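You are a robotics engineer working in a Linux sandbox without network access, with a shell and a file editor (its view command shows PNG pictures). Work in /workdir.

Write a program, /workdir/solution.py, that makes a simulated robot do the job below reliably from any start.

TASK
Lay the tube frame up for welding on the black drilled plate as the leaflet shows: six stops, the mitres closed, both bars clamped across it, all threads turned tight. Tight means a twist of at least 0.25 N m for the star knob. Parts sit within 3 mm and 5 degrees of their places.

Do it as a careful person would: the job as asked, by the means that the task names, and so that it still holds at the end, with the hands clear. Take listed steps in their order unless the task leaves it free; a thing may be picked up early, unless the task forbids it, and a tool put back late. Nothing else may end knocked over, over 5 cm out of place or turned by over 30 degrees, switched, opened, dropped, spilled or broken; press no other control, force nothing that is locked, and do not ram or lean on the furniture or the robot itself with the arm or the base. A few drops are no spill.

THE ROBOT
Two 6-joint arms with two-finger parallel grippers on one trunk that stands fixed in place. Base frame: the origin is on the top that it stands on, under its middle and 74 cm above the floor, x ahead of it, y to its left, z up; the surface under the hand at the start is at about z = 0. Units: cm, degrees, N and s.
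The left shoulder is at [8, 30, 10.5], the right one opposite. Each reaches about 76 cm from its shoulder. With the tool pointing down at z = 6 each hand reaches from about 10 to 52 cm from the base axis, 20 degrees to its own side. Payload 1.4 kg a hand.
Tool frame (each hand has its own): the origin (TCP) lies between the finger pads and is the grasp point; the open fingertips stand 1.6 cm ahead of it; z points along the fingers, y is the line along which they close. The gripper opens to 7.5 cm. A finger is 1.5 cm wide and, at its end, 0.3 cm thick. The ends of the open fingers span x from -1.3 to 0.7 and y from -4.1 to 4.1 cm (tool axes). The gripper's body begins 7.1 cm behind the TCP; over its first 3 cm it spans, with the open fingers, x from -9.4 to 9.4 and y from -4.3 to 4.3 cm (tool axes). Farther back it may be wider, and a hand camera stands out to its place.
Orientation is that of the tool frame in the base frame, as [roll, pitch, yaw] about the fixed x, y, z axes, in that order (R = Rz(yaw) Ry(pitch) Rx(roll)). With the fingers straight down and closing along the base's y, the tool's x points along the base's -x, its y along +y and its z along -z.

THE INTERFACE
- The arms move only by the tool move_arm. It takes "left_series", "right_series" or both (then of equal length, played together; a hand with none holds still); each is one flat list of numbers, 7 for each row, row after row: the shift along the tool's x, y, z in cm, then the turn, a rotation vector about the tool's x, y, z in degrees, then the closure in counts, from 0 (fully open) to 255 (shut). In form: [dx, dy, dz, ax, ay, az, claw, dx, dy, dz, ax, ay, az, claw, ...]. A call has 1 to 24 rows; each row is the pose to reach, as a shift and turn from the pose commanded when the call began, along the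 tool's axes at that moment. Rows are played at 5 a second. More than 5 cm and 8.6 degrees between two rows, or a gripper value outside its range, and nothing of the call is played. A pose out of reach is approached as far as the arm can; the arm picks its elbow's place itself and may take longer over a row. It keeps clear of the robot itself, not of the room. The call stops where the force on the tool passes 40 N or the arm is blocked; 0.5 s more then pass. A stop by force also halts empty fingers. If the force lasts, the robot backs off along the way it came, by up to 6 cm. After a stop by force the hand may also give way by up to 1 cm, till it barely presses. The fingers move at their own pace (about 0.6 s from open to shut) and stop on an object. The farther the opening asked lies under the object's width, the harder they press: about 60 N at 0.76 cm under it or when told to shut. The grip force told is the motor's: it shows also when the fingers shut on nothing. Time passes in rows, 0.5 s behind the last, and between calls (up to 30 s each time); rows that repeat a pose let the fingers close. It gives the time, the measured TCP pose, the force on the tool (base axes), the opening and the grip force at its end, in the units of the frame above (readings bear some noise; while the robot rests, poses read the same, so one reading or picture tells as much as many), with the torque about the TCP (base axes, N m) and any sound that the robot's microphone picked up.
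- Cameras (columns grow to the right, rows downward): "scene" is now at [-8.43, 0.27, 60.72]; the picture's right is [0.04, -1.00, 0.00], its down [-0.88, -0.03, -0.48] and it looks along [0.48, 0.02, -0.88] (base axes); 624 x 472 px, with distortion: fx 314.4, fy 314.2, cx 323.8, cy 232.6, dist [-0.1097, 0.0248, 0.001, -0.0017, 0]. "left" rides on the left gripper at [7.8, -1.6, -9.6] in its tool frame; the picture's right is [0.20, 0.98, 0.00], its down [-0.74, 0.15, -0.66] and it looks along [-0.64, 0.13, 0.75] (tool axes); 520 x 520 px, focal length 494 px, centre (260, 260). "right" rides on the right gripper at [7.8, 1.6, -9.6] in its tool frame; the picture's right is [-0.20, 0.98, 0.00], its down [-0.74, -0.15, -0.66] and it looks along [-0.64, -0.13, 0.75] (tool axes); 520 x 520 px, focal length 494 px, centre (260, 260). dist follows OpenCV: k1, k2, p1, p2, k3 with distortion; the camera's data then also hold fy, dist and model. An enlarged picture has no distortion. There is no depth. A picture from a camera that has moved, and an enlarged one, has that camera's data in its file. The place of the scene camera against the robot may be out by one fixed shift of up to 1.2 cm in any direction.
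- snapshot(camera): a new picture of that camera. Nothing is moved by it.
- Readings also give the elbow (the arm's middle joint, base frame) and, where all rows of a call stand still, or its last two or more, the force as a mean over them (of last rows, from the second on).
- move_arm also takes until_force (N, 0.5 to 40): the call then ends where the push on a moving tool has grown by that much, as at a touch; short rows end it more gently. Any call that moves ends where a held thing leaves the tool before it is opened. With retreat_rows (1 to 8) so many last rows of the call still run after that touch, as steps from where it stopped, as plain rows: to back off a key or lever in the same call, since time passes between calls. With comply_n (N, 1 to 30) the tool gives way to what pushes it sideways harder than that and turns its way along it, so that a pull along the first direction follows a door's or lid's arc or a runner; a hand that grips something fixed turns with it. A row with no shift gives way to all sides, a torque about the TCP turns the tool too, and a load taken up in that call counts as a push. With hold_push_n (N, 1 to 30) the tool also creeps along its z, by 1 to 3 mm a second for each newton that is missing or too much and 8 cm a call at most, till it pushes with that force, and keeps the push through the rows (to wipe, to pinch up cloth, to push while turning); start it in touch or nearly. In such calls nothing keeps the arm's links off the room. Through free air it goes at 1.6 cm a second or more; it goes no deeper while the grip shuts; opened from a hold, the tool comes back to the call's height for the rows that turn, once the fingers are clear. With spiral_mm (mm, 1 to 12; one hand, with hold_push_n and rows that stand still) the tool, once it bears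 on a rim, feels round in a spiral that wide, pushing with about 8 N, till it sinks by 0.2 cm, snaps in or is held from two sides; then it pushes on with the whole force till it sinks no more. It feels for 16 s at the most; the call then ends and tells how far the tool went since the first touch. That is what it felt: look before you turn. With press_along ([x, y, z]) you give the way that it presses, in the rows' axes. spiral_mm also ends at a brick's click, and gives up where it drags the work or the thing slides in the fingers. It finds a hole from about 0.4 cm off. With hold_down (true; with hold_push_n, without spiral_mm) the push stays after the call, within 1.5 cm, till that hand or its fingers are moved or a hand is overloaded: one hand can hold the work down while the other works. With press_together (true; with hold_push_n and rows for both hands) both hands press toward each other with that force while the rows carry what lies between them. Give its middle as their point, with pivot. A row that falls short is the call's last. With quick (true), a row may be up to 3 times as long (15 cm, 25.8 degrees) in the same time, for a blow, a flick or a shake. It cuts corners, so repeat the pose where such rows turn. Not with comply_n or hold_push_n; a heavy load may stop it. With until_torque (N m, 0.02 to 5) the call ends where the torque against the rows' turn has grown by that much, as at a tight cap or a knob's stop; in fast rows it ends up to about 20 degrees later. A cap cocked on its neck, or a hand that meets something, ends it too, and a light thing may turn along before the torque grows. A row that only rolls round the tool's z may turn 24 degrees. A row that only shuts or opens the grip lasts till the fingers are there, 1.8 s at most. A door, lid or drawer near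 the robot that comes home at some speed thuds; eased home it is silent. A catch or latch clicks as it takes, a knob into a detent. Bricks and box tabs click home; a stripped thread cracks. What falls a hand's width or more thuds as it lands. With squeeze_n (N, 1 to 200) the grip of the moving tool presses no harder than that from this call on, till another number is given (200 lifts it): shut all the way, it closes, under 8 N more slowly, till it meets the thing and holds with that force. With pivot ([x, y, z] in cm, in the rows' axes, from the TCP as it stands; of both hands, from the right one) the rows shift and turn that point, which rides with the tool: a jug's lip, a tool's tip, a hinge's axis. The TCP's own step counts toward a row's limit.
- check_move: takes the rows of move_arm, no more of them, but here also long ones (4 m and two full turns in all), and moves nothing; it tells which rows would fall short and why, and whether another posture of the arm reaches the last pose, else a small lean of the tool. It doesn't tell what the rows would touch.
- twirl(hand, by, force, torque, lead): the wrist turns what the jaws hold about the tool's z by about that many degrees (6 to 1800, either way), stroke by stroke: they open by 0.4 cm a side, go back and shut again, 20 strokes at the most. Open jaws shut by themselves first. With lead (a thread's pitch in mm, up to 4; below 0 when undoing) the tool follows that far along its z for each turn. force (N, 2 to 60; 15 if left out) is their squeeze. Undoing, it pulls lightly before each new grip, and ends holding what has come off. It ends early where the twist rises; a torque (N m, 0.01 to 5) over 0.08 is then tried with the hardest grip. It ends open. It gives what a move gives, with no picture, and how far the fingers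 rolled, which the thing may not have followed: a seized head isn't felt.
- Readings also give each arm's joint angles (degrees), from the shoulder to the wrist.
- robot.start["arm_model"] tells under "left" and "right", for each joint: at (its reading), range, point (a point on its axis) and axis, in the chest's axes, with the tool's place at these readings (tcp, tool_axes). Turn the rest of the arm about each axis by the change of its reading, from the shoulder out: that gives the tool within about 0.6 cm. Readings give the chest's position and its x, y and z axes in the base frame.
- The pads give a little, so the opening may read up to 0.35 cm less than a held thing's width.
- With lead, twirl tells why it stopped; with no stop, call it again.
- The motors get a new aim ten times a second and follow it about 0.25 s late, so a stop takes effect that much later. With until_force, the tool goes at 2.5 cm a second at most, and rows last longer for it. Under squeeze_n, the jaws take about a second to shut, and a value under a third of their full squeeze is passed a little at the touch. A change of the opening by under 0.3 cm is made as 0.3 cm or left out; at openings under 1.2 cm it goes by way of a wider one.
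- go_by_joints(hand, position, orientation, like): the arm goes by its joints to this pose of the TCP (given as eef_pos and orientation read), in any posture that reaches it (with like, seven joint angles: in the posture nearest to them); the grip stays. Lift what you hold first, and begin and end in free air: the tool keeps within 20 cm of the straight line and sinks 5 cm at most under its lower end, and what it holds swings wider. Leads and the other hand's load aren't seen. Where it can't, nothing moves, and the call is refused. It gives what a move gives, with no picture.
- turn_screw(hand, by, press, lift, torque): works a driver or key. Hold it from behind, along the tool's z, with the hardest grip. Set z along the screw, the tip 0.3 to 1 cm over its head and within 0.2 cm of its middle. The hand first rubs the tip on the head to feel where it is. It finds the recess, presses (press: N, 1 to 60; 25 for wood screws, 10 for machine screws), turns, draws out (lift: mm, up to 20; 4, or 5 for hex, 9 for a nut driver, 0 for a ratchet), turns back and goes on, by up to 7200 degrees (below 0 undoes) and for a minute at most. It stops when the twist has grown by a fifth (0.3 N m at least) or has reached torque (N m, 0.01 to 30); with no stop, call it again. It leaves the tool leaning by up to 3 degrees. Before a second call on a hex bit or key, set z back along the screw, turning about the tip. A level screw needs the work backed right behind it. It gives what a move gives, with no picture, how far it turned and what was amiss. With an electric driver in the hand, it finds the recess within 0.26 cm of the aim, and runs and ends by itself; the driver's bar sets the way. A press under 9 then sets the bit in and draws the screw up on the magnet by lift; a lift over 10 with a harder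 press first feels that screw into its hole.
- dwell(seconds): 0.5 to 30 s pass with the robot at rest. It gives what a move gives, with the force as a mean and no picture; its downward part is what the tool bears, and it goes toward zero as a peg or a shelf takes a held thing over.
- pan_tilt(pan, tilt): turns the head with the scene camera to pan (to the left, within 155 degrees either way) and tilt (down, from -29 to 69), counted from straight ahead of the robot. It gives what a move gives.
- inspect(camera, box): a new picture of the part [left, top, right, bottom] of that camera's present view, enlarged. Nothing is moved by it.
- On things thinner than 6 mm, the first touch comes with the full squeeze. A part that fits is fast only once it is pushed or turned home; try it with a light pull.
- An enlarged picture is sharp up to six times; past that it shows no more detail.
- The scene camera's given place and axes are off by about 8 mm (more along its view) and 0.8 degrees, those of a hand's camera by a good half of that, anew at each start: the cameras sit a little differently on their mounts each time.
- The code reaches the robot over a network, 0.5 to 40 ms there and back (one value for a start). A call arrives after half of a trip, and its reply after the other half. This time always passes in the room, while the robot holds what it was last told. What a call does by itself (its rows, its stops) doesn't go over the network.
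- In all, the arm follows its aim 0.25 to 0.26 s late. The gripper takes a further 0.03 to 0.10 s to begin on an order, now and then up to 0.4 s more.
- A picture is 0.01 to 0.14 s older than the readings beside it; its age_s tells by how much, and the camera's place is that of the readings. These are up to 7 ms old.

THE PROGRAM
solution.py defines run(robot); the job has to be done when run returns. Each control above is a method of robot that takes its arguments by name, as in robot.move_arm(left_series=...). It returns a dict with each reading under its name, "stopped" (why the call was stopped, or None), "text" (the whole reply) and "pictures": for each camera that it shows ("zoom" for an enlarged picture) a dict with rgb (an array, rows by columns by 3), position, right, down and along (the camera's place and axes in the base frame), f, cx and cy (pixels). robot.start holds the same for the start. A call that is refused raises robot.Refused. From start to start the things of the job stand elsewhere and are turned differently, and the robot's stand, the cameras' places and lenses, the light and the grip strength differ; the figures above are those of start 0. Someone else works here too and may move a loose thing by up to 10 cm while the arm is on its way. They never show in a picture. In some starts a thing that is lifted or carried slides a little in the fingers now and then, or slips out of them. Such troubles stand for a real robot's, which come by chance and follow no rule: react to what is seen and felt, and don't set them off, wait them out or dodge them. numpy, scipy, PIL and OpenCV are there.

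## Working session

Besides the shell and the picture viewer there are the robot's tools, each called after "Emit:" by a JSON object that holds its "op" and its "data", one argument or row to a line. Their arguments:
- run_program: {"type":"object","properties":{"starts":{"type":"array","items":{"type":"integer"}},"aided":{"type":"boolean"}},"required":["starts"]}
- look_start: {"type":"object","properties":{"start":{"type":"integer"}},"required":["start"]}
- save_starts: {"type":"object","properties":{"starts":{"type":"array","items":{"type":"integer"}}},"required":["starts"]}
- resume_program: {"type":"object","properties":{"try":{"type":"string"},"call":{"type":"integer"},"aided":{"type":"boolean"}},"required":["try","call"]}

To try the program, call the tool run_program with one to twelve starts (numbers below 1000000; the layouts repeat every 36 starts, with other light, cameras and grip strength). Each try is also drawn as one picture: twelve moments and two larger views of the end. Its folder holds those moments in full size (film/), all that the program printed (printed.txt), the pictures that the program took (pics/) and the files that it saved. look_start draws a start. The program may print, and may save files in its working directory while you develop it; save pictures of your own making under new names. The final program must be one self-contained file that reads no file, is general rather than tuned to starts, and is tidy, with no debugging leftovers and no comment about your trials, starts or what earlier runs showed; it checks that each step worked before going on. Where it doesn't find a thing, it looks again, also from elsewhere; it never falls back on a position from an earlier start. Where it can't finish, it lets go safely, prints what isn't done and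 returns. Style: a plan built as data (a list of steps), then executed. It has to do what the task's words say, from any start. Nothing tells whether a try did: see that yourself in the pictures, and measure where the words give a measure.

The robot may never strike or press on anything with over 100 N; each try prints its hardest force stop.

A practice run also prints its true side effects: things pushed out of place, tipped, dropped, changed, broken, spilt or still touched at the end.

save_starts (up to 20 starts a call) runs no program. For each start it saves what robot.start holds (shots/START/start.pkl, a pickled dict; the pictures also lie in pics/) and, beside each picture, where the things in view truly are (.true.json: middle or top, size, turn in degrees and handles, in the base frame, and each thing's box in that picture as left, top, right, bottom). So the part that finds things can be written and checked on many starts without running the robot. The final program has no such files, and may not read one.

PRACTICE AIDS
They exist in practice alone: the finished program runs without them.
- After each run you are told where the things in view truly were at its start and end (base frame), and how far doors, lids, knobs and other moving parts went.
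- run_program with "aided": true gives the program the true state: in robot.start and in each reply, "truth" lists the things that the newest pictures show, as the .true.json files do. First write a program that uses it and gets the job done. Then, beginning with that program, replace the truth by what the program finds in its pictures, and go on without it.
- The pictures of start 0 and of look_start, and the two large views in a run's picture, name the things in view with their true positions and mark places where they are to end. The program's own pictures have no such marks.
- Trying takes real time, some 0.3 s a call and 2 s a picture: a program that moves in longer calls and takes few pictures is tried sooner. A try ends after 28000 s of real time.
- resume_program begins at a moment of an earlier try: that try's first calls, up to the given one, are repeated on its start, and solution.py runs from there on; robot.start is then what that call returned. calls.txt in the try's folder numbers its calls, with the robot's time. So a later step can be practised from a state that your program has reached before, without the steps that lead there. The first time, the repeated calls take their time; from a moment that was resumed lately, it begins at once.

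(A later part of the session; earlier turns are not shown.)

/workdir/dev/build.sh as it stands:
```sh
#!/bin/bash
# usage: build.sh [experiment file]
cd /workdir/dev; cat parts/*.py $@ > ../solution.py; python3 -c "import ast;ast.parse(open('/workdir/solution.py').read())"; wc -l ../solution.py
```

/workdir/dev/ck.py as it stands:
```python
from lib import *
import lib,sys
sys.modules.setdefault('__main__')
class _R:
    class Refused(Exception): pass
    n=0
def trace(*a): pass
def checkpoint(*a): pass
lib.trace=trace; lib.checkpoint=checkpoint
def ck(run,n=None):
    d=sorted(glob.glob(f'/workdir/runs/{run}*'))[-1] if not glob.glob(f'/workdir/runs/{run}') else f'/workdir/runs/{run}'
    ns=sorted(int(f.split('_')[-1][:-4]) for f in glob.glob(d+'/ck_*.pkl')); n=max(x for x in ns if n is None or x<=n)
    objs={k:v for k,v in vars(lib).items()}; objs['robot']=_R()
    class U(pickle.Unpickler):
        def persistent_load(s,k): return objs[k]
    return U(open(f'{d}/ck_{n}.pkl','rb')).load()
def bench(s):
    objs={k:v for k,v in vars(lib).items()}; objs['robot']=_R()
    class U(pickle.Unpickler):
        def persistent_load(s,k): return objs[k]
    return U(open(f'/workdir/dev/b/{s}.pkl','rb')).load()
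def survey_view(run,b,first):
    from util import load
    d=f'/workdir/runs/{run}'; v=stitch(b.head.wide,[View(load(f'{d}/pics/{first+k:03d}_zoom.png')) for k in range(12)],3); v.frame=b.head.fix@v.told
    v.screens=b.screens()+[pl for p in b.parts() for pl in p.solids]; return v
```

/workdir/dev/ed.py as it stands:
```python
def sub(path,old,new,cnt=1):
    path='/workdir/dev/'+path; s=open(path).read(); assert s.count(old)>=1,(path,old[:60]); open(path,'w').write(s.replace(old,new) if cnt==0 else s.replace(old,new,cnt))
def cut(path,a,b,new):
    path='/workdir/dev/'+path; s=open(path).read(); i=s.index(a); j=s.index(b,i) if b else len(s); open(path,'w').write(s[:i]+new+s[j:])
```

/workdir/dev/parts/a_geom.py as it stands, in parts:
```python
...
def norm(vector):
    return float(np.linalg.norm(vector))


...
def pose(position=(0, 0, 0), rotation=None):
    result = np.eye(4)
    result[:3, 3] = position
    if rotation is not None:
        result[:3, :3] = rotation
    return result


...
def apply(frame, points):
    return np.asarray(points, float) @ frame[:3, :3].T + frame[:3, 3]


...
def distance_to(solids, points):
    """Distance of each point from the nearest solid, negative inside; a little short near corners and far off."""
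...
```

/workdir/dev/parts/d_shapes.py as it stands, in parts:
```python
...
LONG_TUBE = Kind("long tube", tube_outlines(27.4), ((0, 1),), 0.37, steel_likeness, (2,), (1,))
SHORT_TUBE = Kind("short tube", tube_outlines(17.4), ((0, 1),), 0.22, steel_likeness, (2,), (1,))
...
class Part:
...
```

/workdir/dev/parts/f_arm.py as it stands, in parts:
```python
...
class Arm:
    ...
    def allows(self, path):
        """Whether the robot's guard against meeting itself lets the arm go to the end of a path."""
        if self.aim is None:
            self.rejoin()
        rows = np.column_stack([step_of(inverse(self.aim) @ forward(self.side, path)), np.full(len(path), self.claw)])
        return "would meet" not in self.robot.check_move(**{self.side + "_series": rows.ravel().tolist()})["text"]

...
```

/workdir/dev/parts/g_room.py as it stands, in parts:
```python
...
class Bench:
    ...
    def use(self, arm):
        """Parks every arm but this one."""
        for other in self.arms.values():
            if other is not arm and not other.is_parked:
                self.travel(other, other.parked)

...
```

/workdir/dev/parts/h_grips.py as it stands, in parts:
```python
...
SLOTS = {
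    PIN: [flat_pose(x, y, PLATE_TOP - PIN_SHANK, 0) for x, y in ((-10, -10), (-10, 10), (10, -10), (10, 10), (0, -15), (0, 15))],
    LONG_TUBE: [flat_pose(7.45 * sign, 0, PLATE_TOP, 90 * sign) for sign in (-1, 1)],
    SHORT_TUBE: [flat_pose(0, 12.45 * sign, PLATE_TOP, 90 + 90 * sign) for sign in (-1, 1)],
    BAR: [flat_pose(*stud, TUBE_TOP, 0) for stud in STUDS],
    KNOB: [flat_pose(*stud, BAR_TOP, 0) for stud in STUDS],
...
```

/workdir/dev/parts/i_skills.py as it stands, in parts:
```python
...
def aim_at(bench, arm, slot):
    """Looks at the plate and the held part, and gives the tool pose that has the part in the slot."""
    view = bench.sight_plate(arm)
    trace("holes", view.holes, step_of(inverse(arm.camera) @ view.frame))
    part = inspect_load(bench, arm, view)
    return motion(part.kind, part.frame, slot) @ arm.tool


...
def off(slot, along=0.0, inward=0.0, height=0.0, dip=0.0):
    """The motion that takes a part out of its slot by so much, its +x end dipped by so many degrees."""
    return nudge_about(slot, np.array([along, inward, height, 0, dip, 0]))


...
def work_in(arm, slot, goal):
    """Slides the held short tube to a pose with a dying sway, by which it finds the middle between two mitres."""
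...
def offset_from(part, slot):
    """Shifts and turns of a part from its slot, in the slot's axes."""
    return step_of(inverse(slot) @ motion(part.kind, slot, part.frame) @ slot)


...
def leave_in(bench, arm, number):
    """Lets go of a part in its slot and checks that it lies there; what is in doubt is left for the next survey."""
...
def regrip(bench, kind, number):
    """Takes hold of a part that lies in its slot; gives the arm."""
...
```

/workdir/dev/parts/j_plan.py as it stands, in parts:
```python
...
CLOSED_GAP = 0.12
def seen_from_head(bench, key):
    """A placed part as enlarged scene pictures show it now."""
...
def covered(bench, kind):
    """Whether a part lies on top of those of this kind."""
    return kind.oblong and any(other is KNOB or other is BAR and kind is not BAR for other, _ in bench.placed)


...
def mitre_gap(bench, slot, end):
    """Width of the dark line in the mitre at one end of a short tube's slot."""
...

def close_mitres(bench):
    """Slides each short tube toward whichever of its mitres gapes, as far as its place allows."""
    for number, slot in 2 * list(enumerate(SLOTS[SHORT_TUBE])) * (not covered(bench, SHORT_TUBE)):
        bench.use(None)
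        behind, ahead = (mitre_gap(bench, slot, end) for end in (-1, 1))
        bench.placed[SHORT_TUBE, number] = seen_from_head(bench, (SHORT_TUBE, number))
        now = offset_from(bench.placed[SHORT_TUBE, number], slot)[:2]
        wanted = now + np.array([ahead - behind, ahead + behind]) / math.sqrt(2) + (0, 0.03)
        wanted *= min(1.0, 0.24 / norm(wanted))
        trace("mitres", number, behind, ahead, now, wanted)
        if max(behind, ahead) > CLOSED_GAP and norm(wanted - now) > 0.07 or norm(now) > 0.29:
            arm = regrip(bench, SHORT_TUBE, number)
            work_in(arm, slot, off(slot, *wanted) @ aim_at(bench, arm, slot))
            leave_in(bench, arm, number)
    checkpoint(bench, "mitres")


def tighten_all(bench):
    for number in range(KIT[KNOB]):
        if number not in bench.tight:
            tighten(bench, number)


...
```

View /tmp/m.png

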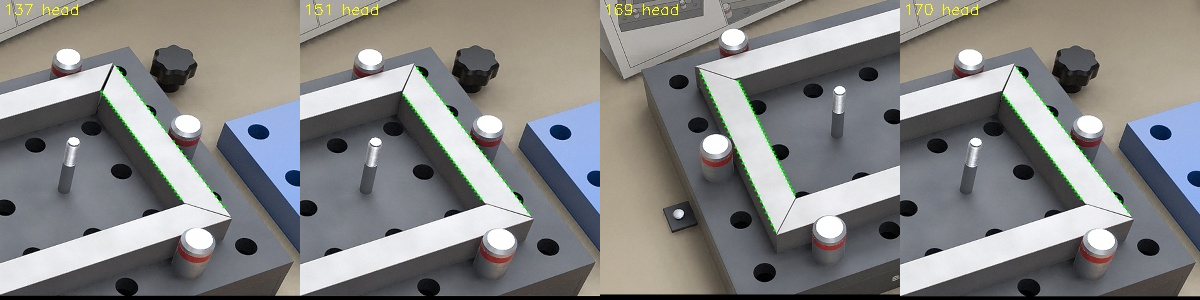

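```bash
cd /workdir/dev; python3 - <<'E'
from ed import *
cut('parts/j_plan.py','def close_mitres','def tighten_all','''def between_mitres(bench, part, behind, ahead):
    """A short tube shifted along itself to where it leaves these gaps to the long tubes, which hide its ends."""
    tubes = [planes for (kind, _), other in bench.placed.items() if kind is LONG_TUBE for planes in other.solids]
    first, second = distance_to(tubes, apply(part.frame, [(7.45 * end, 0, 1.25) for end in (-1, 1)]))
    return Part(part.kind, part.frame @ pose(X * (behind - ahead - first + second) / math.sqrt(2)), part.support)


def close_mitres(bench):
    """Slides each short tube toward whichever of its mitres gapes, as far as its place allows."""
    for number, slot in 2 * list(enumerate(SLOTS[SHORT_TUBE])) * (not covered(bench, SHORT_TUBE)):
        bench.use(None)
        behind, ahead = (mitre_gap(bench, slot, end) for end in (-1, 1))
        bench.placed[SHORT_TUBE, number] = between_mitres(bench, seen_from_head(bench, (SHORT_TUBE, number)), behind, ahead)
        now = offset_from(bench.placed[SHORT_TUBE, number], slot)[:2]
        wanted = now + np.array([ahead - behind, ahead + behind]) / math.sqrt(2) + (0, 0.03)
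        wanted *= min(1.0, 0.24 / norm(wanted))
        trace("mitres", number, behind, ahead, now, wanted)
        if max(behind, ahead) > CLOSED_GAP and norm(wanted - now) > 0.07 or norm(now) > 0.29:
            arm = regrip(bench, SHORT_TUBE, number)
            work_in(arm, slot, off(slot, *wanted) @ aim_at(bench, arm, slot))
            leave_in(bench, arm, number)
    checkpoint(bench, "mitres")


''')
E
cat > /tmp/t2.py <<'E'
import sys; sys.path.insert(0,'/workdir/dev')
from ck import *
for n,g in ((498,(0,0.09,0.25)),(590,(0,0.10,0.12)),(590,(1,0.09,0.08))):
    b=ck('043_start13',n); p=b.placed[SHORT_TUBE,g[0]]; S=SLOTS[SHORT_TUBE][g[0]]
    print(offset_from(p,S),offset_from(between_mitres(b,p,*g[1:]),S))
E
OMP_NUM_THREADS=1 python3 /tmp/t2.py; ./build.sh harness.py expA.py
```

```text
[ 0.16   0.087 -0.025  0.061  0.02   0.752] [ 0.002  0.085 -0.025  0.061  0.02   0.752]
[ 0.277  0.208 -0.018  0.057  0.02   1.071] [ 0.059  0.204 -0.018  0.057  0.02   1.071]
[-0.032  0.128 -0.006 -0.034  0.001  0.036] [ 0.102  0.128 -0.006 -0.034  0.001  0.036]
2735 ../solution.py
```

Emit:
{"op": "run_program", "data": {
  "starts": [14,23,108,109,110,112,113,114,115,116,117,118],
  "aided": true
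}}

```text
start 14: the program ran to its end; ended at 1602 s after 864 calls; force stops 0; side effects: none; picture: runs/044_start14/film.png
truly, at the start (base frame, cm): stop pin middle [17.1, 0.7, 2.7], turned -62.0 degrees; stop pin middle [50.9, -25.8, 2.7], turned 20.0 degrees; stop pin middle [22.8, -18.7, 2.7], turned -149.0 degrees; stop pin middle [38.0, -44.6, 2.7], turned 173.0 degrees; stop pin middle [56.5, -21.7, 2.7], turned -89.0 degrees; long mitred tube middle [27.8, 23.7, 1.3], turned -171.0 degrees; long mitred tube middle [29.2, 31.1, 1.3], turned -175.0 degrees; short mitred tube middle [25.1, 41.4, 1.3], turned 151.0 degrees; short mitred tube middle [39.5, 52.1, 1.3], turned 1.0 degrees; orange clamp bar middle [30.6, -35.5, 0.7], turned -89.0 degrees; orange clamp bar middle [26.4, -40.0, 0.7], turned -92.0 degrees; star knob middle [8.2, -17.0, 1.5], turned -65.0 degrees; star knob middle [45.2, -22.2, 1.5], turned -67.0 degrees; frame leaflet middle [63.9, 4.0, 13.3], turned -86.0 degrees
truly, at the end (base frame, cm): stop pin middle [34.5, 16.0, 5.0], turned 4.0 degrees; stop pin middle [24.5, 11.0, 5.0], turned 34.0 degrees; stop pin middle [44.5, 11.0, 5.0], turned -172.0 degrees; stop pin middle [34.5, -14.0, 5.0], turned -53.0 degrees; stop pin middle [44.5, -9.0, 5.0], turned -57.0 degrees; stop pin middle [24.5, -9.0, 5.0], turned 52.0 degrees; long mitred tube middle [26.9, 1.1, 5.8], turned -90.0 degrees; long mitred tube middle [42.1, 0.9, 5.8], turned 90.0 degrees; short mitred tube middle [34.5, 13.3, 5.8], turned -180.0 degrees; short mitred tube middle [34.4, -11.3, 5.8], turned 0.0 degrees; orange clamp bar middle [34.4, 6.0, 7.7], turned -90.0 degrees; orange clamp bar middle [34.4, -3.9, 7.7], turned -90.0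 degrees; star knob middle [34.5, 6.0, 9.9], turned -142.0 degrees; star knob middle [34.5, -4.0, 9.9], turned 130.0 degrees
While trying to lay the long tubes: something lies under the long tube
While trying to start the star knobs: the left hand cannot get to a pose on its way
TRUE pins 6 | lo -0.10,-0.15 z5.8 y0.0 | lo -0.10,-0.15 z5.8 y0.0 | sh -0.10,0.15 z5.8 y0.0 | sh -0.00,0.15 z5.8 y0.0 | cl -0.10,0.10 z7.7 y0.0 | cl -0.10,0.00 z7.7 y0.0 | st 0.00,0.00 z9.9 | st 0.00,0.00 z9.9
2364s cpu 137 [('insp', 111, 184, 0), ('go_b', 8, 18, 0), ('move', 590, 1730, 5252), ('snap', 127, 181, 0), ('chec', 28, 7, 84)]

start 23: the program ran to its end; ended at 1469 s after 826 calls; force stops 0; side effects: none; picture: runs/044_start23/film.png
truly, at the start (base frame, cm): stop pin middle [35.4, -20.8, 2.7], turned 58.0 degrees; stop pin middle [13.2, -26.6, 2.7], turned -30.0 degrees; stop pin middle [11.3, 10.7, 2.7], turned -48.0 degrees; stop pin middle [44.9, -3.9, 2.7], turned 18.0 degrees; stop pin middle [29.6, -30.0, 2.7], turned 120.0 degrees; stop pin middle [18.7, -31.9, 2.7], turned -45.0 degrees; long mitred tube middle [27.3, 39.3, 1.3], turned 6.0 degrees; long mitred tube middle [19.5, 46.7, 1.3], turned -175.0 degrees; short mitred tube middle [27.9, 52.6, 1.3], turned -1.0 degrees; short mitred tube middle [28.6, 63.6, 1.3], turned -121.0 degrees; orange clamp bar middle [9.0, -17.6, 0.7], turned -102.0 degrees; orange clamp bar middle [56.0, -20.2, 0.7], turned -169.0 degrees; star knob middle [37.5, -6.9, 1.5], turned 84.0 degrees; star knob middle [43.5, -29.6, 1.5], turned -63.0 degrees; frame leaflet middle [53.5, 24.0, 13.3], turned -92.0 degrees
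truly, at the end (base frame, cm): stop pin middle [19.5, 26.0, 5.0], turned 43.0 degrees; stop pin middle [29.5, 31.0, 5.0], turned 44.0 degrees; stop pin middle [39.5, 26.0, 5.0], turned -123.0 degrees; stop pin middle [29.5, 1.0, 5.0], turned -114.0 degrees; stop pin middle [19.5, 6.0, 5.0], turned -170.0 degrees; stop pin middle [39.5, 6.0, 5.0], turned -79.0 degrees; long mitred tube middle [21.9, 16.1, 5.8], turned -90.0 degrees; long mitred tube middle [37.1, 15.9, 5.8], turned 90.0 degrees; short mitred tube middle [29.4, 3.7, 5.8], turned 0.0 degrees; short mitred tube middle [29.7, 28.3, 5.8], turned -179.0 degrees; orange clamp bar middle [29.5, 20.9, 7.7], turned -90.0 degrees; orange clamp bar middle [29.5, 11.0, 7.7], turned -90.0 degrees; star knob middle [29.5, 11.0, 9.9], turned -88.0 degrees; star knob middle [29.5, 21.0, 9.9], turned 118.0 degrees
While trying to lay the short tubes: the short tube sticks on its way down
While trying to start the star knobs: a star knob is not where it was
TRUE pins 6 | lo -0.10,-0.15 z5.8 y0.0 | lo -0.10,-0.15 z5.8 y0.0 | sh -0.10,0.15 z5.8 y0.0 | sh -0.20,0.15 z5.8 y1.0 | cl 0.00,0.00 z7.7 y0.0 | cl 0.00,-0.10 z7.7 y0.0 | st 0.00,0.00 z9.9 | st 0.00,0.00 z9.9
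2297s cpu 142 [('insp', 132, 218, 0), ('go_b', 8, 18, 0), ('move', 555, 1632, 4868), ('snap', 114, 161, 0), ('chec', 17, 4, 51)]

start 108: the program ran to its end; ended at 1357 s after 796 calls; force stops 0; side effects: none; picture: runs/044_start108/film.png
truly, at the start (base frame, cm): stop pin middle [38.0, -14.8, 2.7], turned -18.0 degrees; stop pin middle [37.7, -27.5, 2.7], turned 29.0 degrees; stop pin middle [10.0, 5.7, 2.7], turned 88.0 degrees; stop pin middle [50.9, -36.3, 2.7], turned 85.0 degrees; stop pin middle [44.1, -15.7, 2.7], turned 89.0 degrees; stop pin middle [24.1, -26.5, 2.7], turned 148.0 degrees; long mitred tube middle [28.3, 29.7, 1.3], turned 6.0 degrees; long mitred tube middle [35.4, 36.6, 1.3], turned 4.0 degrees; short mitred tube middle [26.8, 42.9, 1.3], turned -4.0 degrees; short mitred tube middle [36.9, 48.9, 1.3], turned -175.0 degrees; orange clamp bar middle [8.0, -14.3, 0.7], turned -132.0 degrees; orange clamp bar middle [20.6, -36.7, 0.7], turned -94.0 degrees; star knob middle [56.4, -20.0, 1.5], turned 64.0 degrees; frame leaflet middle [55.9, 11.0, 13.3], turned -84.0 degrees
truly, at the end (base frame, cm): stop pin middle [29.5, 21.0, 5.0], turned -20.0 degrees; stop pin middle [39.5, -4.0, 5.0], turned 146.0 degrees; stop pin middle [39.5, 16.0, 5.0], turned -26.0 degrees; stop pin middle [19.5, -4.0, 5.0], turned 146.0 degrees; stop pin middle [19.5, 16.0, 5.0], turned 118.0 degrees; stop pin middle [29.5, -9.0, 5.0], turned 147.0 degrees; long mitred tube middle [37.1, 6.0, 5.8], turned 90.0 degrees; long mitred tube middle [21.9, 6.0, 5.8], turned -90.0 degrees; short mitred tube middle [29.4, -6.3, 5.8], turned 0.0 degrees; short mitred tube middle [29.6, 18.3, 5.8], turned -180.0 degrees; orange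 clamp bar middle [29.5, 1.1, 7.7], turned 90.0 degrees; orange clamp bar middle [29.6, 11.1, 7.7], turned 90.0 degrees; star knob middle [29.5, 1.0, 9.9], turned -92.0 degrees; star knob middle [29.5, 11.0, 9.9], turned 77.0 degrees
TRUE pins 6 | lo -0.00,-0.15 z5.8 y0.0 | lo 0.00,-0.15 z5.8 y0.0 | sh -0.10,0.15 z5.8 y0.0 | sh -0.10,0.15 z5.8 y0.0 | cl 0.00,0.10 z7.7 y0.0 | cl 0.10,0.10 z7.7 y0.0 | st 0.00,0.00 z9.9 | st 0.00,0.00 z9.9
2066s cpu 124 [('insp', 117, 186, 0), ('go_b', 5, 15, 0), ('move', 533, 1436, 4353), ('snap', 122, 170, 0), ('chec', 19, 4, 57)]

start 109: the program ran to its end; ended at 1754 s after 1056 calls; force stops 0; side effects: none; picture: runs/044_start109/film.png
truly, at the start (base frame, cm): stop pin middle [37.6, -31.0, 2.7], turned 52.0 degrees; stop pin middle [25.2, -24.8, 2.7], turned 71.0 degrees; stop pin middle [60.4, -14.4, 2.7], turned -98.0 degrees; stop pin middle [50.7, -24.4, 2.7], turned -55.0 degrees; stop pin middle [60.5, -26.7, 2.7], turned 68.0 degrees; long mitred tube middle [27.5, 33.1, 1.3], turned 16.0 degrees; long mitred tube middle [37.8, 42.1, 1.3], turned -4.0 degrees; short mitred tube middle [35.7, 47.3, 1.3], turned -1.0 degrees; orange clamp bar middle [12.6, -13.4, 0.7], turned 178.0 degrees; orange clamp bar middle [25.2, -31.8, 0.7], turned -75.0 degrees; star knob middle [51.2, -38.7, 1.5], turned -165.0 degrees; star knob middle [52.5, -15.3, 1.5], turned -113.0 degrees; frame leaflet middle [60.6, 17.0, 13.3], turned -88.0 degrees
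truly, at the end (base frame, cm): stop pin middle [24.5, 1.0, 5.0], turned 114.0 degrees; stop pin middle [34.5, 26.0, 5.0], turned 76.0 degrees; stop pin middle [44.5, 21.0, 5.0], turned -75.0 degrees; stop pin middle [34.5, -4.0, 5.0], turned 123.0 degrees; stop pin middle [44.5, 1.0, 5.0], turned 25.0 degrees; stop pin middle [24.5, 21.0, 5.0], turned 101.0 degrees; long mitred tube middle [42.1, 10.9, 5.8], turned 90.0 degrees; long mitred tube middle [26.9, 11.0, 5.8], turned -90.0 degrees; short mitred tube middle [34.5, 23.3, 5.8], turned -180.0 degrees; short mitred tube middle [34.4, -1.4, 5.8], turned 1.0 degrees; orange clamp bar middle [34.5, 6.0, 7.7], turned -90.0 degrees; orange clamp bar middle [34.5, 16.0, 7.7], turned 90.0 degrees; star knob middle [34.5, 16.0, 9.9], turned -113.0 degrees; star knob middle [34.5, 6.0, 9.9], turned -79.0 degrees
While trying to set the six stops: the right arm was stopped: stopped in row 6 (right hand): the held thing left the tool; the commanded pose is now the measured one
While trying to lay the short tubes: the left arm was stopped: stopped in row 6 (left hand): the held thing left the tool; the commanded pose is now the measured one
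While trying to lay the bars across: the right arm was stopped: stopped in row 5 (right hand): the held thing left the tool; the commanded pose is now the measured one
TRUE pins 6 | lo -0.00,-0.15 z5.8 y0.0 | lo -0.10,-0.15 z5.8 y0.0 | sh -0.10,0.05 z5.8 y1.0 | sh -0.00,0.15 z5.8 y0.0 | cl 0.00,0.00 z7.7 y0.0 | cl 0.00,0.00 z7.7 y0.0 | st 0.00,0.00 z9.9 | st 0.00,0.00 z9.9
2624s cpu 173 [('insp', 193, 298, 0), ('go_b', 11, 19, 0), ('move', 674, 1788, 5647), ('snap', 152, 202, 0), ('chec', 26, 5, 78)]

start 110: the program ran to its end; ended at 732 s after 443 calls; force stops 0; side effects: none; picture: runs/044_start110/film.png
truly, at the start (base frame, cm): stop pin middle [7.0, -7.5, 2.7], turned 80.0 degrees; stop pin middle [48.6, -14.2, 2.7], turned 16.0 degrees; stop pin middle [53.6, -35.8, 2.7], turned -2.0 degrees; stop pin middle [13.0, -19.9, 2.7], turned -145.0 degrees; stop pin middle [20.6, -7.2, 2.7], turned -43.0 degrees; long mitred tube middle [37.2, 23.4, 1.3], turned -4.0 degrees; long mitred tube middle [38.5, 30.2, 1.3], turned -8.0 degrees; short mitred tube middle [31.4, 37.4, 1.3], turned 8.0 degrees; short mitred tube middle [25.7, 48.8, 1.3], turned 162.0 degrees; orange clamp bar middle [16.1, -42.6, 0.7], turned 136.0 degrees; orange clamp bar middle [40.0, -37.0, 0.7], turned 84.0 degrees; star knob middle [45.7, -20.7, 1.5], turned -5.0 degrees; star knob middle [42.7, -47.2, 1.5], turned -98.0 degrees; frame leaflet middle [64.0, -0.1, 13.3], turned -94.0 degrees
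truly, at the end (base frame, cm): stop pin middle [34.5, 16.0, 5.0], turned -39.0 degrees; stop pin middle [44.5, -9.0, 5.0], turned 106.0 degrees; stop pin middle [24.5, -9.0, 5.0], turned 55.0 degrees; stop pin middle [24.5, 11.0, 5.0], turned -106.0 degrees; stop pin middle [34.5, -14.0, 5.0], turned 49.0 degrees; stop pin middle [36.8, 21.0, 1.2], turned -105.0 degrees; long mitred tube middle [37.2, 23.5, 1.3], turned -4.0 degrees; long mitred tube middle [38.5, 30.2, 1.3], turned -8.0 degrees; short mitred tube middle [31.4, 37.4, 1.3], turned 8.0 degrees; short mitred tube middle [25.7, 48.8, 1.3], turned 162.0 degrees; orange clamp bar middle [16.1, -42.6, 0.7], turned 136.0 degrees; orange clamp bar middle [40.0, -37.0, 0.7], turned 84.0 degrees; star knob middle [45.7, -20.7, 1.5], turned -5.0 degrees; star knob middle [42.7, -47.2, 1.5], turned -98.0 degrees
While trying to set the six stops: the left hand does not hold the stop pin
While trying to set the six stops: the left arm was stopped: stopped in row 1 (left hand): the held thing left the tool; the commanded pose is now the measured one
While trying to set the six stops: the left arm was stopped: stopped in row 6 (left hand): the held thing left the tool; the commanded pose is now the measured one
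While trying to set the six stops: no stop pin is found that can be brought to its place
While trying to set the six stops: no stop pin is found that can be brought to its place
While trying to set the six stops: no stop pin is found that can be brought to its place
While trying to set the six stops: no stop pin is found that can be brought to its place
While trying to set the six stops: no stop pin is found that can be brought to its place
While trying to set the six stops: no stop pin is found that can be brought to its place
While trying to set the six stops: no stop pin is found that can be brought to its place
While trying to set the six stops: no stop pin is found that can be brought to its place
While trying to set the six stops: no stop pin is found that can be brought to its place
Not done: set the six stops.
Not done: lay the long tubes.
Not done: true up the long tubes.
Not done: lay the short tubes.
Not done: close the mitres.
Not done: check the frame.
Not done: lay the bars across.
Not done: square the bars.
Not done: start the star knobs.
Not done: tighten the star knobs.
Not done: check the work.
TRUE pins 5 | lo -22.50,10.15 z1.3 y-4.0!! | lo 22.50,4.75 z1.3 y-4.0!! | sh -3.10,48.85 z1.3 y8.0!! | sh 3.10,-23.95 z1.3 y8.0!! | cl 5.50,-33.00 z0.7 y-6.0!! | cl 5.50,-43.00 z0.7 y-6.0!! | st 11.20,-16.70 z1.5!! | st 11.20,-26.70 z1.5!!
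1409s cpu 283 [('insp', 190, 298, 0), ('go_b', 6, 14, 0), ('move', 186, 596, 1729), ('snap', 53, 79, 0), ('chec', 8, 1, 24)]

start 112: the program ran to its end; ended at 1700 s after 1088 calls; force stops 0; side effects: none; picture: runs/044_start112/film.png
truly, at the start (base frame, cm): stop pin middle [23.0, -34.6, 2.7], turned -130.0 degrees; stop pin middle [42.2, -19.2, 2.7], turned -2.0 degrees; stop pin middle [21.5, -52.8, 2.7], turned 58.0 degrees; stop pin middle [38.8, -41.5, 2.7], turned -5.0 degrees; stop pin middle [12.3, -12.2, 2.7], turned 44.0 degrees; stop pin middle [17.6, -29.0, 2.7], turned -137.0 degrees; long mitred tube middle [30.9, 23.9, 1.3], turned -176.0 degrees; long mitred tube middle [41.4, 30.5, 1.3], turned -5.0 degrees; short mitred tube middle [39.6, 38.4, 1.3], turned 11.0 degrees; short mitred tube middle [38.4, 54.6, 1.3], turned 166.0 degrees; orange clamp bar middle [50.4, -37.7, 0.7], turned -89.0 degrees; orange clamp bar middle [27.4, -41.5, 0.7], turned -75.0 degrees; star knob middle [42.7, -26.0, 1.5], turned -143.0 degrees; star knob middle [13.4, -2.8, 1.5], turned -107.0 degrees; frame leaflet middle [65.8, 1.8, 13.3], turned -94.0 degrees
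truly, at the end (base frame, cm): stop pin middle [44.5, -9.0, 5.0], turned 38.0 degrees; stop pin middle [34.5, -14.0, 5.0], turned -168.0 degrees; stop pin middle [24.5, 11.0, 5.0], turned 146.0 degrees; stop pin middle [24.5, -9.0, 5.0], turned 56.0 degrees; stop pin middle [34.5, 16.0, 5.0], turned 102.0 degrees; stop pin middle [44.5, 11.0, 5.0], turned -136.0 degrees; long mitred tube middle [42.1, 1.0, 5.8], turned 90.0 degrees; long mitred tube middle [26.9, 1.1, 5.8], turned -90.0 degrees; short mitred tube middle [34.4, -11.2, 5.8], turned 0.0 degrees; short mitred tube middle [34.4, 13.5, 5.8], turned 180.0 degrees; orange clamp bar middle [34.4, 6.1, 7.7], turned -90.0 degrees; orange clamp bar middle [34.5, -4.0, 7.7], turned -90.0 degrees; star knob middle [34.5, -4.0, 9.9], turned 13.0 degrees; star knob middle [34.5, 6.0, 9.9], turned 18.0 degrees
While trying to lay the long tubes: a long tube is not where it was
TRUE pins 6 | lo -0.10,-0.15 z5.8 y0.0 | lo 0.00,-0.15 z5.8 y0.0 | sh -0.10,0.25 z5.8 y0.0 | sh 0.10,-0.05 z5.8 y0.0 | cl 0.00,0.00 z7.7 y0.0 | cl -0.10,0.10 z7.7 y0.0 | st 0.00,0.00 z9.9 | st 0.00,0.00 z9.9
2562s cpu 143 [('insp', 149, 236, 0), ('go_b', 14, 19, 0), ('move', 769, 1844, 5435), ('snap', 136, 192, 0), ('chec', 20, 4, 60)]

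start 113: the program ran to its end; ended at 1980 s after 1124 calls; force stops 0; side effects: none; picture: runs/044_start113/film.png
truly, at the start (base frame, cm): stop pin middle [48.3, -20.2, 2.7], turned -86.0 degrees; stop pin middle [47.8, -37.7, 2.7], turned 180.0 degrees; stop pin middle [28.7, -44.1, 2.7], turned 88.0 degrees; stop pin middle [57.2, -34.9, 2.7], turned -115.0 degrees; stop pin middle [38.2, -28.4, 2.7], turned -77.0 degrees; stop pin middle [38.1, -48.6, 2.7], turned 88.0 degrees; long mitred tube middle [34.8, 13.3, 1.3], turned -172.0 degrees; long mitred tube middle [36.4, 20.0, 1.3], turned -1.0 degrees; short mitred tube middle [28.8, 28.5, 1.3], turned -4.0 degrees; short mitred tube middle [23.4, 37.9, 1.3], turned 27.0 degrees; orange clamp bar middle [14.7, -42.9, 0.7], turned 73.0 degrees; orange clamp bar middle [25.9, -54.2, 0.7], turned -116.0 degrees; star knob middle [45.2, -58.7, 1.5], turned 128.0 degrees; star knob middle [46.1, -31.7, 1.5], turned -42.0 degrees; frame leaflet middle [62.8, -8.1, 13.3], turned -89.0 degrees
truly, at the end (base frame, cm): stop pin middle [34.5, 6.0, 5.0], turned -80.0 degrees; stop pin middle [24.5, 1.0, 5.0], turned -102.0 degrees; stop pin middle [24.5, -19.0, 5.0], turned -79.0 degrees; stop pin middle [44.5, 1.0, 5.0], turned 121.0 degrees; stop pin middle [34.5, -24.0, 5.0], turned -38.0 degrees; stop pin middle [44.5, -19.0, 5.0], turned -102.0 degrees; long mitred tube middle [42.1, -8.9, 5.8], turned 90.0 degrees; long mitred tube middle [26.9, -9.0, 5.8], turned -90.0 degrees; short mitred tube middle [34.5, 3.3, 5.8], turned -179.0 degrees; short mitred tube middle [34.6, -21.3, 5.8], turned 0.0 degrees; orange clamp bar middle [34.4, -13.9, 7.7], turned 90.0 degrees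; orange clamp bar middle [34.5, -3.9, 7.7], turned -90.0 degrees; star knob middle [34.5, -4.0, 9.9], turned 166.0 degrees; star knob middle [34.5, -14.0, 9.9], turned 121.0 degrees
While trying to set the six stops: the right arm was stopped: stopped in row 19 (right hand): the held thing left the tool; the commanded pose is now the measured one
While trying to set the six stops: the right arm was stopped: stopped in row 10 (right hand): the held thing left the tool; the commanded pose is now the measured one
While trying to set the six stops: the stop pin does not go into its place
While trying to set the six stops: the stop pin does not go into its place
While trying to set the six stops: the stop pin does not go into its place
While trying to lay the long tubes: the long tube is not seen to lie where it was put
TRUE pins 6 | lo -0.00,-0.15 z5.8 y0.0 | lo 0.10,-0.15 z5.8 y0.0 | sh 0.10,0.15 z5.8 y0.0 | sh -0.00,0.15 z5.8 y1.0 | cl -0.10,0.10 z7.7 y0.0 | cl 0.00,0.10 z7.7 y0.0 | st 0.00,0.00 z9.9 | st 0.00,0.00 z9.9
2946s cpu 219 [('insp', 162, 209, 0), ('go_b', 15, 26, 0), ('move', 756, 2140, 6581), ('snap', 168, 212, 0), ('chec', 23, 4, 69)]

start 114: the program ran to its end; ended at 1499 s after 844 calls; force stops 0; side effects: none; picture: runs/044_start114/film.png
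truly, at the start (base frame, cm): stop pin middle [54.0, -27.4, 2.7], turned 43.0 degrees; stop pin middle [13.5, -18.1, 2.7], turned 17.0 degrees; stop pin middle [50.0, -11.3, 2.7], turned 86.0 degrees; stop pin middle [15.3, -10.3, 2.7], turned 123.0 degrees; stop pin middle [22.1, -50.8, 2.7], turned -111.0 degrees; long mitred tube middle [36.2, 23.1, 1.3], turned -14.0 degrees; long mitred tube middle [27.9, 33.5, 1.3], turned 8.0 degrees; short mitred tube middle [11.5, 9.0, 1.3], turned -116.0 degrees; short mitred tube middle [16.9, 45.0, 1.3], turned 41.0 degrees; orange clamp bar middle [40.4, -40.5, 0.7], turned -170.0 degrees; orange clamp bar middle [22.3, -38.9, 0.7], turned 77.0 degrees; star knob middle [41.4, -22.4, 1.5], turned 0.0 degrees; star knob middle [49.2, -38.2, 1.5], turned -43.0 degrees; frame leaflet middle [63.6, 3.1, 13.3], turned -91.0 degrees
truly, at the end (base frame, cm): stop pin middle [24.5, -9.0, 5.0], turned 101.0 degrees; stop pin middle [24.5, 11.0, 5.0], turned -169.0 degrees; stop pin middle [44.5, 11.0, 5.0], turned 0.0 degrees; stop pin middle [44.5, -9.0, 5.0], turned 161.0 degrees; stop pin middle [34.5, 16.0, 5.0], turned 123.0 degrees; stop pin middle [34.5, -14.0, 5.0], turned 37.0 degrees; long mitred tube middle [42.1, 1.0, 5.8], turned 90.0 degrees; long mitred tube middle [26.9, 1.0, 5.8], turned -90.0 degrees; short mitred tube middle [34.5, -11.3, 5.8], turned 0.0 degrees; short mitred tube middle [34.5, 13.3, 5.8], turned -180.0 degrees; orange clamp bar middle [34.4, -3.9, 7.7], turned -90.0 degrees; orange clamp bar middle [34.6, 6.1, 7.7], turned -90.0 degrees; star knob middle [34.5, 6.0, 9.9], turned 62.0 degrees; star knob middle [34.5, -4.0, 9.9], turned 164.0 degrees
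While trying to lay the bars across: the right arm was stopped: stopped in row 5 (right hand): the held thing left the tool; the commanded pose is now the measured one
TRUE pins 6 | lo -0.00,-0.15 z5.8 y0.0 | lo 0.00,-0.15 z5.8 y0.0 | sh 0.00,0.15 z5.8 y0.0 | sh -0.00,0.15 z5.8 y0.0 | cl -0.10,0.10 z7.7 y0.0 | cl 0.10,0.10 z7.7 y0.0 | st 0.00,0.00 z9.9 | st 0.00,0.00 z9.9
2332s cpu 147 [('insp', 134, 219, 0), ('go_b', 8, 15, 0), ('move', 559, 1640, 4998), ('snap', 123, 173, 0), ('chec', 20, 4, 60)]

start 115: the program ran to its end; ended at 1388 s after 768 calls; force stops 0; side effects: none; picture: runs/044_start115/film.png
truly, at the start (base frame, cm): stop pin middle [48.9, 4.3, 2.7], turned 129.0 degrees; stop pin middle [40.4, -7.9, 2.7], turned -20.0 degrees; stop pin middle [50.2, -19.3, 2.7], turned -60.0 degrees; stop pin middle [48.2, -5.9, 2.7], turned 160.0 degrees; stop pin middle [14.5, 0.9, 2.7], turned -153.0 degrees; stop pin middle [61.1, -22.2, 2.7], turned -174.0 degrees; long mitred tube middle [40.5, 36.2, 1.3], turned 3.0 degrees; long mitred tube middle [39.1, 41.7, 1.3], turned 3.0 degrees; short mitred tube middle [32.2, 49.7, 1.3], turned -5.0 degrees; short mitred tube middle [45.5, 57.6, 1.3], turned 163.0 degrees; orange clamp bar middle [44.6, -39.1, 0.7], turned -86.0 degrees; orange clamp bar middle [22.0, -31.9, 0.7], turned 93.0 degrees; star knob middle [42.0, -23.6, 1.5], turned -173.0 degrees; star knob middle [5.9, -14.1, 1.5], turned 9.0 degrees; frame leaflet middle [66.4, 4.7, 13.3], turned -93.0 degrees
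truly, at the end (base frame, cm): stop pin middle [34.5, 26.0, 5.0], turned 61.0 degrees; stop pin middle [44.5, 21.0, 5.0], turned -5.0 degrees; stop pin middle [24.5, 1.0, 5.0], turned -6.0 degrees; stop pin middle [34.5, -4.0, 5.0], turned -111.0 degrees; stop pin middle [24.5, 21.0, 5.0], turned -139.0 degrees; stop pin middle [44.5, 1.0, 5.0], turned -131.0 degrees; long mitred tube middle [26.9, 11.0, 5.8], turned -90.0 degrees; long mitred tube middle [42.1, 11.0, 5.8], turned 90.0 degrees; short mitred tube middle [34.5, -1.3, 5.8], turned 0.0 degrees; short mitred tube middle [34.5, 23.3, 5.8], turned 180.0 degrees; orange clamp bar middle [34.5, 6.0, 7.7], turned -90.0 degrees; orange clamp bar middle [34.5, 16.0, 7.7], turned -90.0 degrees; star knob middle [34.5, 16.0, 9.9], turned 13.0 degrees; star knob middle [34.5, 6.0, 9.9], turned 124.0 degrees
2078s cpu 121 [('insp', 100, 170, 0), ('go_b', 5, 16, 0), ('move', 527, 1481, 4593), ('snap', 113, 155, 0), ('chec', 23, 5, 69)]

start 116: the program ran to its end; ended at 1469 s after 822 calls; force stops 0; side effects: none; picture: runs/044_start116/film.png
truly, at the start (base frame, cm): stop pin middle [50.7, -11.1, 2.7], turned -103.0 degrees; stop pin middle [50.8, -19.9, 2.7], turned -45.0 degrees; stop pin middle [17.5, 14.3, 2.7], turned -24.0 degrees; stop pin middle [18.6, -3.7, 2.7], turned 132.0 degrees; stop pin middle [23.6, -35.4, 2.7], turned 117.0 degrees; long mitred tube middle [28.0, 24.0, 1.3], turned -13.0 degrees; long mitred tube middle [42.2, 31.4, 1.3], turned 0.0 degrees; short mitred tube middle [29.5, 36.1, 1.3], turned 3.0 degrees; short mitred tube middle [32.1, 48.5, 1.3], turned 175.0 degrees; orange clamp bar middle [39.2, -34.1, 0.7], turned 101.0 degrees;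 orange clamp bar middle [42.0, -47.7, 0.7], turned -2.0 degrees; star knob middle [44.9, -23.8, 1.5], turned 83.0 degrees; star knob middle [59.3, -35.4, 1.5], turned -74.0 degrees; frame leaflet middle [65.7, 1.5, 13.3], turned -88.0 degrees
truly, at the end (base frame, cm): stop pin middle [44.5, -9.0, 5.0], turned -27.0 degrees; stop pin middle [24.5, 11.0, 5.0], turned -15.0 degrees; stop pin middle [44.5, 11.0, 5.0], turned 2.0 degrees; stop pin middle [34.5, -14.0, 5.0], turned -161.0 degrees; stop pin middle [34.5, 16.0, 5.0], turned -143.0 degrees; stop pin middle [24.5, -9.0, 5.0], turned -124.0 degrees; long mitred tube middle [42.1, 1.0, 5.8], turned 90.0 degrees; long mitred tube middle [26.9, 1.1, 5.8], turned -90.0 degrees; short mitred tube middle [34.4, -11.2, 5.8], turned 0.0 degrees; short mitred tube middle [34.4, 13.4, 5.8], turned 180.0 degrees; orange clamp bar middle [34.4, 6.0, 7.7], turned 90.0 degrees; orange clamp bar middle [34.5, -4.0, 7.7], turned 90.0 degrees; star knob middle [34.5, -4.0, 9.9], turned -72.0 degrees; star knob middle [34.5, 6.0, 9.9], turned 110.0 degrees
While trying to lay the bars across: a clamp bar is not where it was
TRUE pins 6 | lo -0.10,-0.15 z5.8 y0.0 | lo 0.00,-0.15 z5.8 y0.0 | sh -0.10,0.25 z5.8 y0.0 | sh 0.10,0.05 z5.8 y0.0 | cl 0.00,0.00 z7.7 y0.0 | cl -0.10,0.00 z7.7 y0.0 | st 0.00,0.00 z9.9 | st 0.00,0.00 z9.9
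2189s cpu 133 [('insp', 130, 204, 0), ('go_b', 6, 16, 0), ('move', 549, 1539, 4958), ('snap', 117, 162, 0), ('chec', 20, 4, 60)]

start 117: the program ran to its end; ended at 1433 s after 789 calls; force stops 0; side effects: none; picture: runs/044_start117/film.png
truly, at the start (base frame, cm): stop pin middle [12.7, -0.5, 2.7], turned -150.0 degrees; stop pin middle [32.5, -57.7, 2.7], turned -124.0 degrees; stop pin middle [49.6, -8.3, 2.7], turned 13.0 degrees; stop pin middle [35.4, -29.5, 3.0], turned -171.0 degrees; stop pin middle [42.0, -47.2, 2.7], turned 136.0 degrees; stop pin middle [28.2, -28.9, 2.7], turned -93.0 degrees; long mitred tube middle [34.6, 14.4, 1.3], turned -5.0 degrees; long mitred tube middle [35.6, 24.6, 1.3], turned 172.0 degrees; short mitred tube middle [29.0, 35.3, 1.3], turned -4.0 degrees; short mitred tube middle [45.6, 43.1, 1.3], turned 3.0 degrees; orange clamp bar middle [26.4, -45.6, 0.7], turned 106.0 degrees; orange clamp bar middle [24.1, -60.2, 0.7], turned 22.0 degrees; star knob middle [47.0, -30.0, 1.5], turned -176.0 degrees; star knob middle [61.0, -38.8, 1.5], turned 161.0 degrees; frame leaflet middle [63.2, -0.3, 13.3], turned -88.0 degrees
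truly, at the end (base frame, cm): stop pin middle [34.5, 6.0, 5.0], turned -179.0 degrees; stop pin middle [24.5, -19.0, 5.0], turned -19.0 degrees; stop pin middle [24.5, 1.0, 5.0], turned 11.0 degrees; stop pin middle [34.5, -24.0, 5.0], turned 11.0 degrees; stop pin middle [44.5, -19.0, 5.0], turned -77.0 degrees; stop pin middle [44.5, 1.0, 5.0], turned -79.0 degrees; long mitred tube middle [26.9, -9.0, 5.8], turned -90.0 degrees; long mitred tube middle [42.1, -9.0, 5.8], turned 90.0 degrees; short mitred tube middle [34.5, 3.3, 5.8], turned 180.0 degrees; short mitred tube middle [34.5, -21.3, 5.8], turned 0.0 degrees; orange clamp bar middle [34.5, -13.9, 7.7], turned 90.0 degrees; orange clamp bar middle [34.4, -3.9, 7.7], turned 89.0 degrees; star knob middle [34.5, -14.0, 9.9], turned 4.0 degrees; star knob middle [34.5, -4.0, 9.9], turned -129.0 degrees
TRUE pins 6 | lo -0.00,-0.15 z5.8 y0.0 | lo 0.00,-0.15 z5.8 y0.0 | sh 0.00,0.15 z5.8 y0.0 | sh -0.00,0.15 z5.8 y0.0 | cl 0.00,0.10 z7.7 y0.0 | cl -0.10,0.10 z7.7 y-1.0 | st 0.00,0.00 z9.9 | st 0.00,0.00 z9.9
2114s cpu 117 [('insp', 106, 174, 0), ('go_b', 5, 14, 0), ('move', 542, 1504, 4704), ('snap', 117, 168, 0), ('chec', 19, 4, 57)]

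start 118: the program ran to its end; ended at 1316 s after 745 calls; force stops 0; side effects: none; picture: runs/044_start118/film.png
truly, at the start (base frame, cm): stop pin middle [13.0, -15.8, 2.7], turned 66.0 degrees; stop pin middle [14.3, 12.4, 2.7], turned -74.0 degrees; stop pin middle [36.2, -29.4, 2.7], turned 82.0 degrees; stop pin middle [48.4, -5.6, 2.7], turned -3.0 degrees; stop pin middle [17.4, 3.9, 2.7], turned -136.0 degrees; stop pin middle [40.7, -9.3, 2.7], turned 46.0 degrees; long mitred tube middle [25.7, 35.2, 1.3], turned 5.0 degrees; long mitred tube middle [43.4, 41.8, 1.3], turned 3.0 degrees; orange clamp bar middle [36.0, -23.4, 0.7], turned -83.0 degrees; orange clamp bar middle [32.9, -43.7, 0.7], turned -57.0 degrees; star knob middle [50.9, -18.6, 1.5], turned 117.0 degrees; star knob middle [15.1, -7.8, 1.5], turned -7.0 degrees; frame leaflet middle [64.1, 11.0, 13.3], turned -89.0 degrees
truly, at the end (base frame, cm): stop pin middle [24.5, 21.0, 5.0], turned 52.0 degrees; stop pin middle [34.5, 26.0, 5.0], turned -14.0 degrees; stop pin middle [34.5, -4.0, 5.0], turned -115.0 degrees; stop pin middle [44.5, 1.0, 5.0], turned 86.0 degrees; stop pin middle [44.5, 21.0, 5.0], turned -92.0 degrees; stop pin middle [24.5, 1.0, 5.0], turned 11.0 degrees; long mitred tube middle [42.1, 11.0, 5.8], turned 90.0 degrees; long mitred tube middle [26.9, 11.0, 5.8], turned -90.0 degrees; short mitred tube middle [34.5, 23.3, 5.8], turned -180.0 degrees; short mitred tube middle [34.5, -1.3, 5.8], turned 0.0 degrees; orange clamp bar middle [34.5, 5.9, 7.7], turned -90.0 degrees; orange clamp bar middle [34.5, 16.0, 7.7], turned 90.0 degrees; star knob middle [34.5, 16.0, 9.9], turned 85.0 degrees; star knob middle [34.5, 6.0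, 9.9], turned 165.0 degrees
TRUE pins 6 | lo -0.00,-0.15 z5.8 y0.0 | lo 0.00,-0.15 z5.8 y0.0 | sh 0.00,0.15 z5.8 y0.0 | sh -0.00,0.15 z5.8 y0.0 | cl 0.00,-0.10 z7.7 y0.0 | cl 0.00,0.00 z7.7 y0.0 | st 0.00,0.00 z9.9 | st 0.00,0.00 z9.9
2007s cpu 126 [('insp', 105, 180, 0), ('go_b', 6, 18, 0), ('move', 506, 1385, 4388), ('snap', 112, 155, 0), ('chec', 16, 3, 48)]
```

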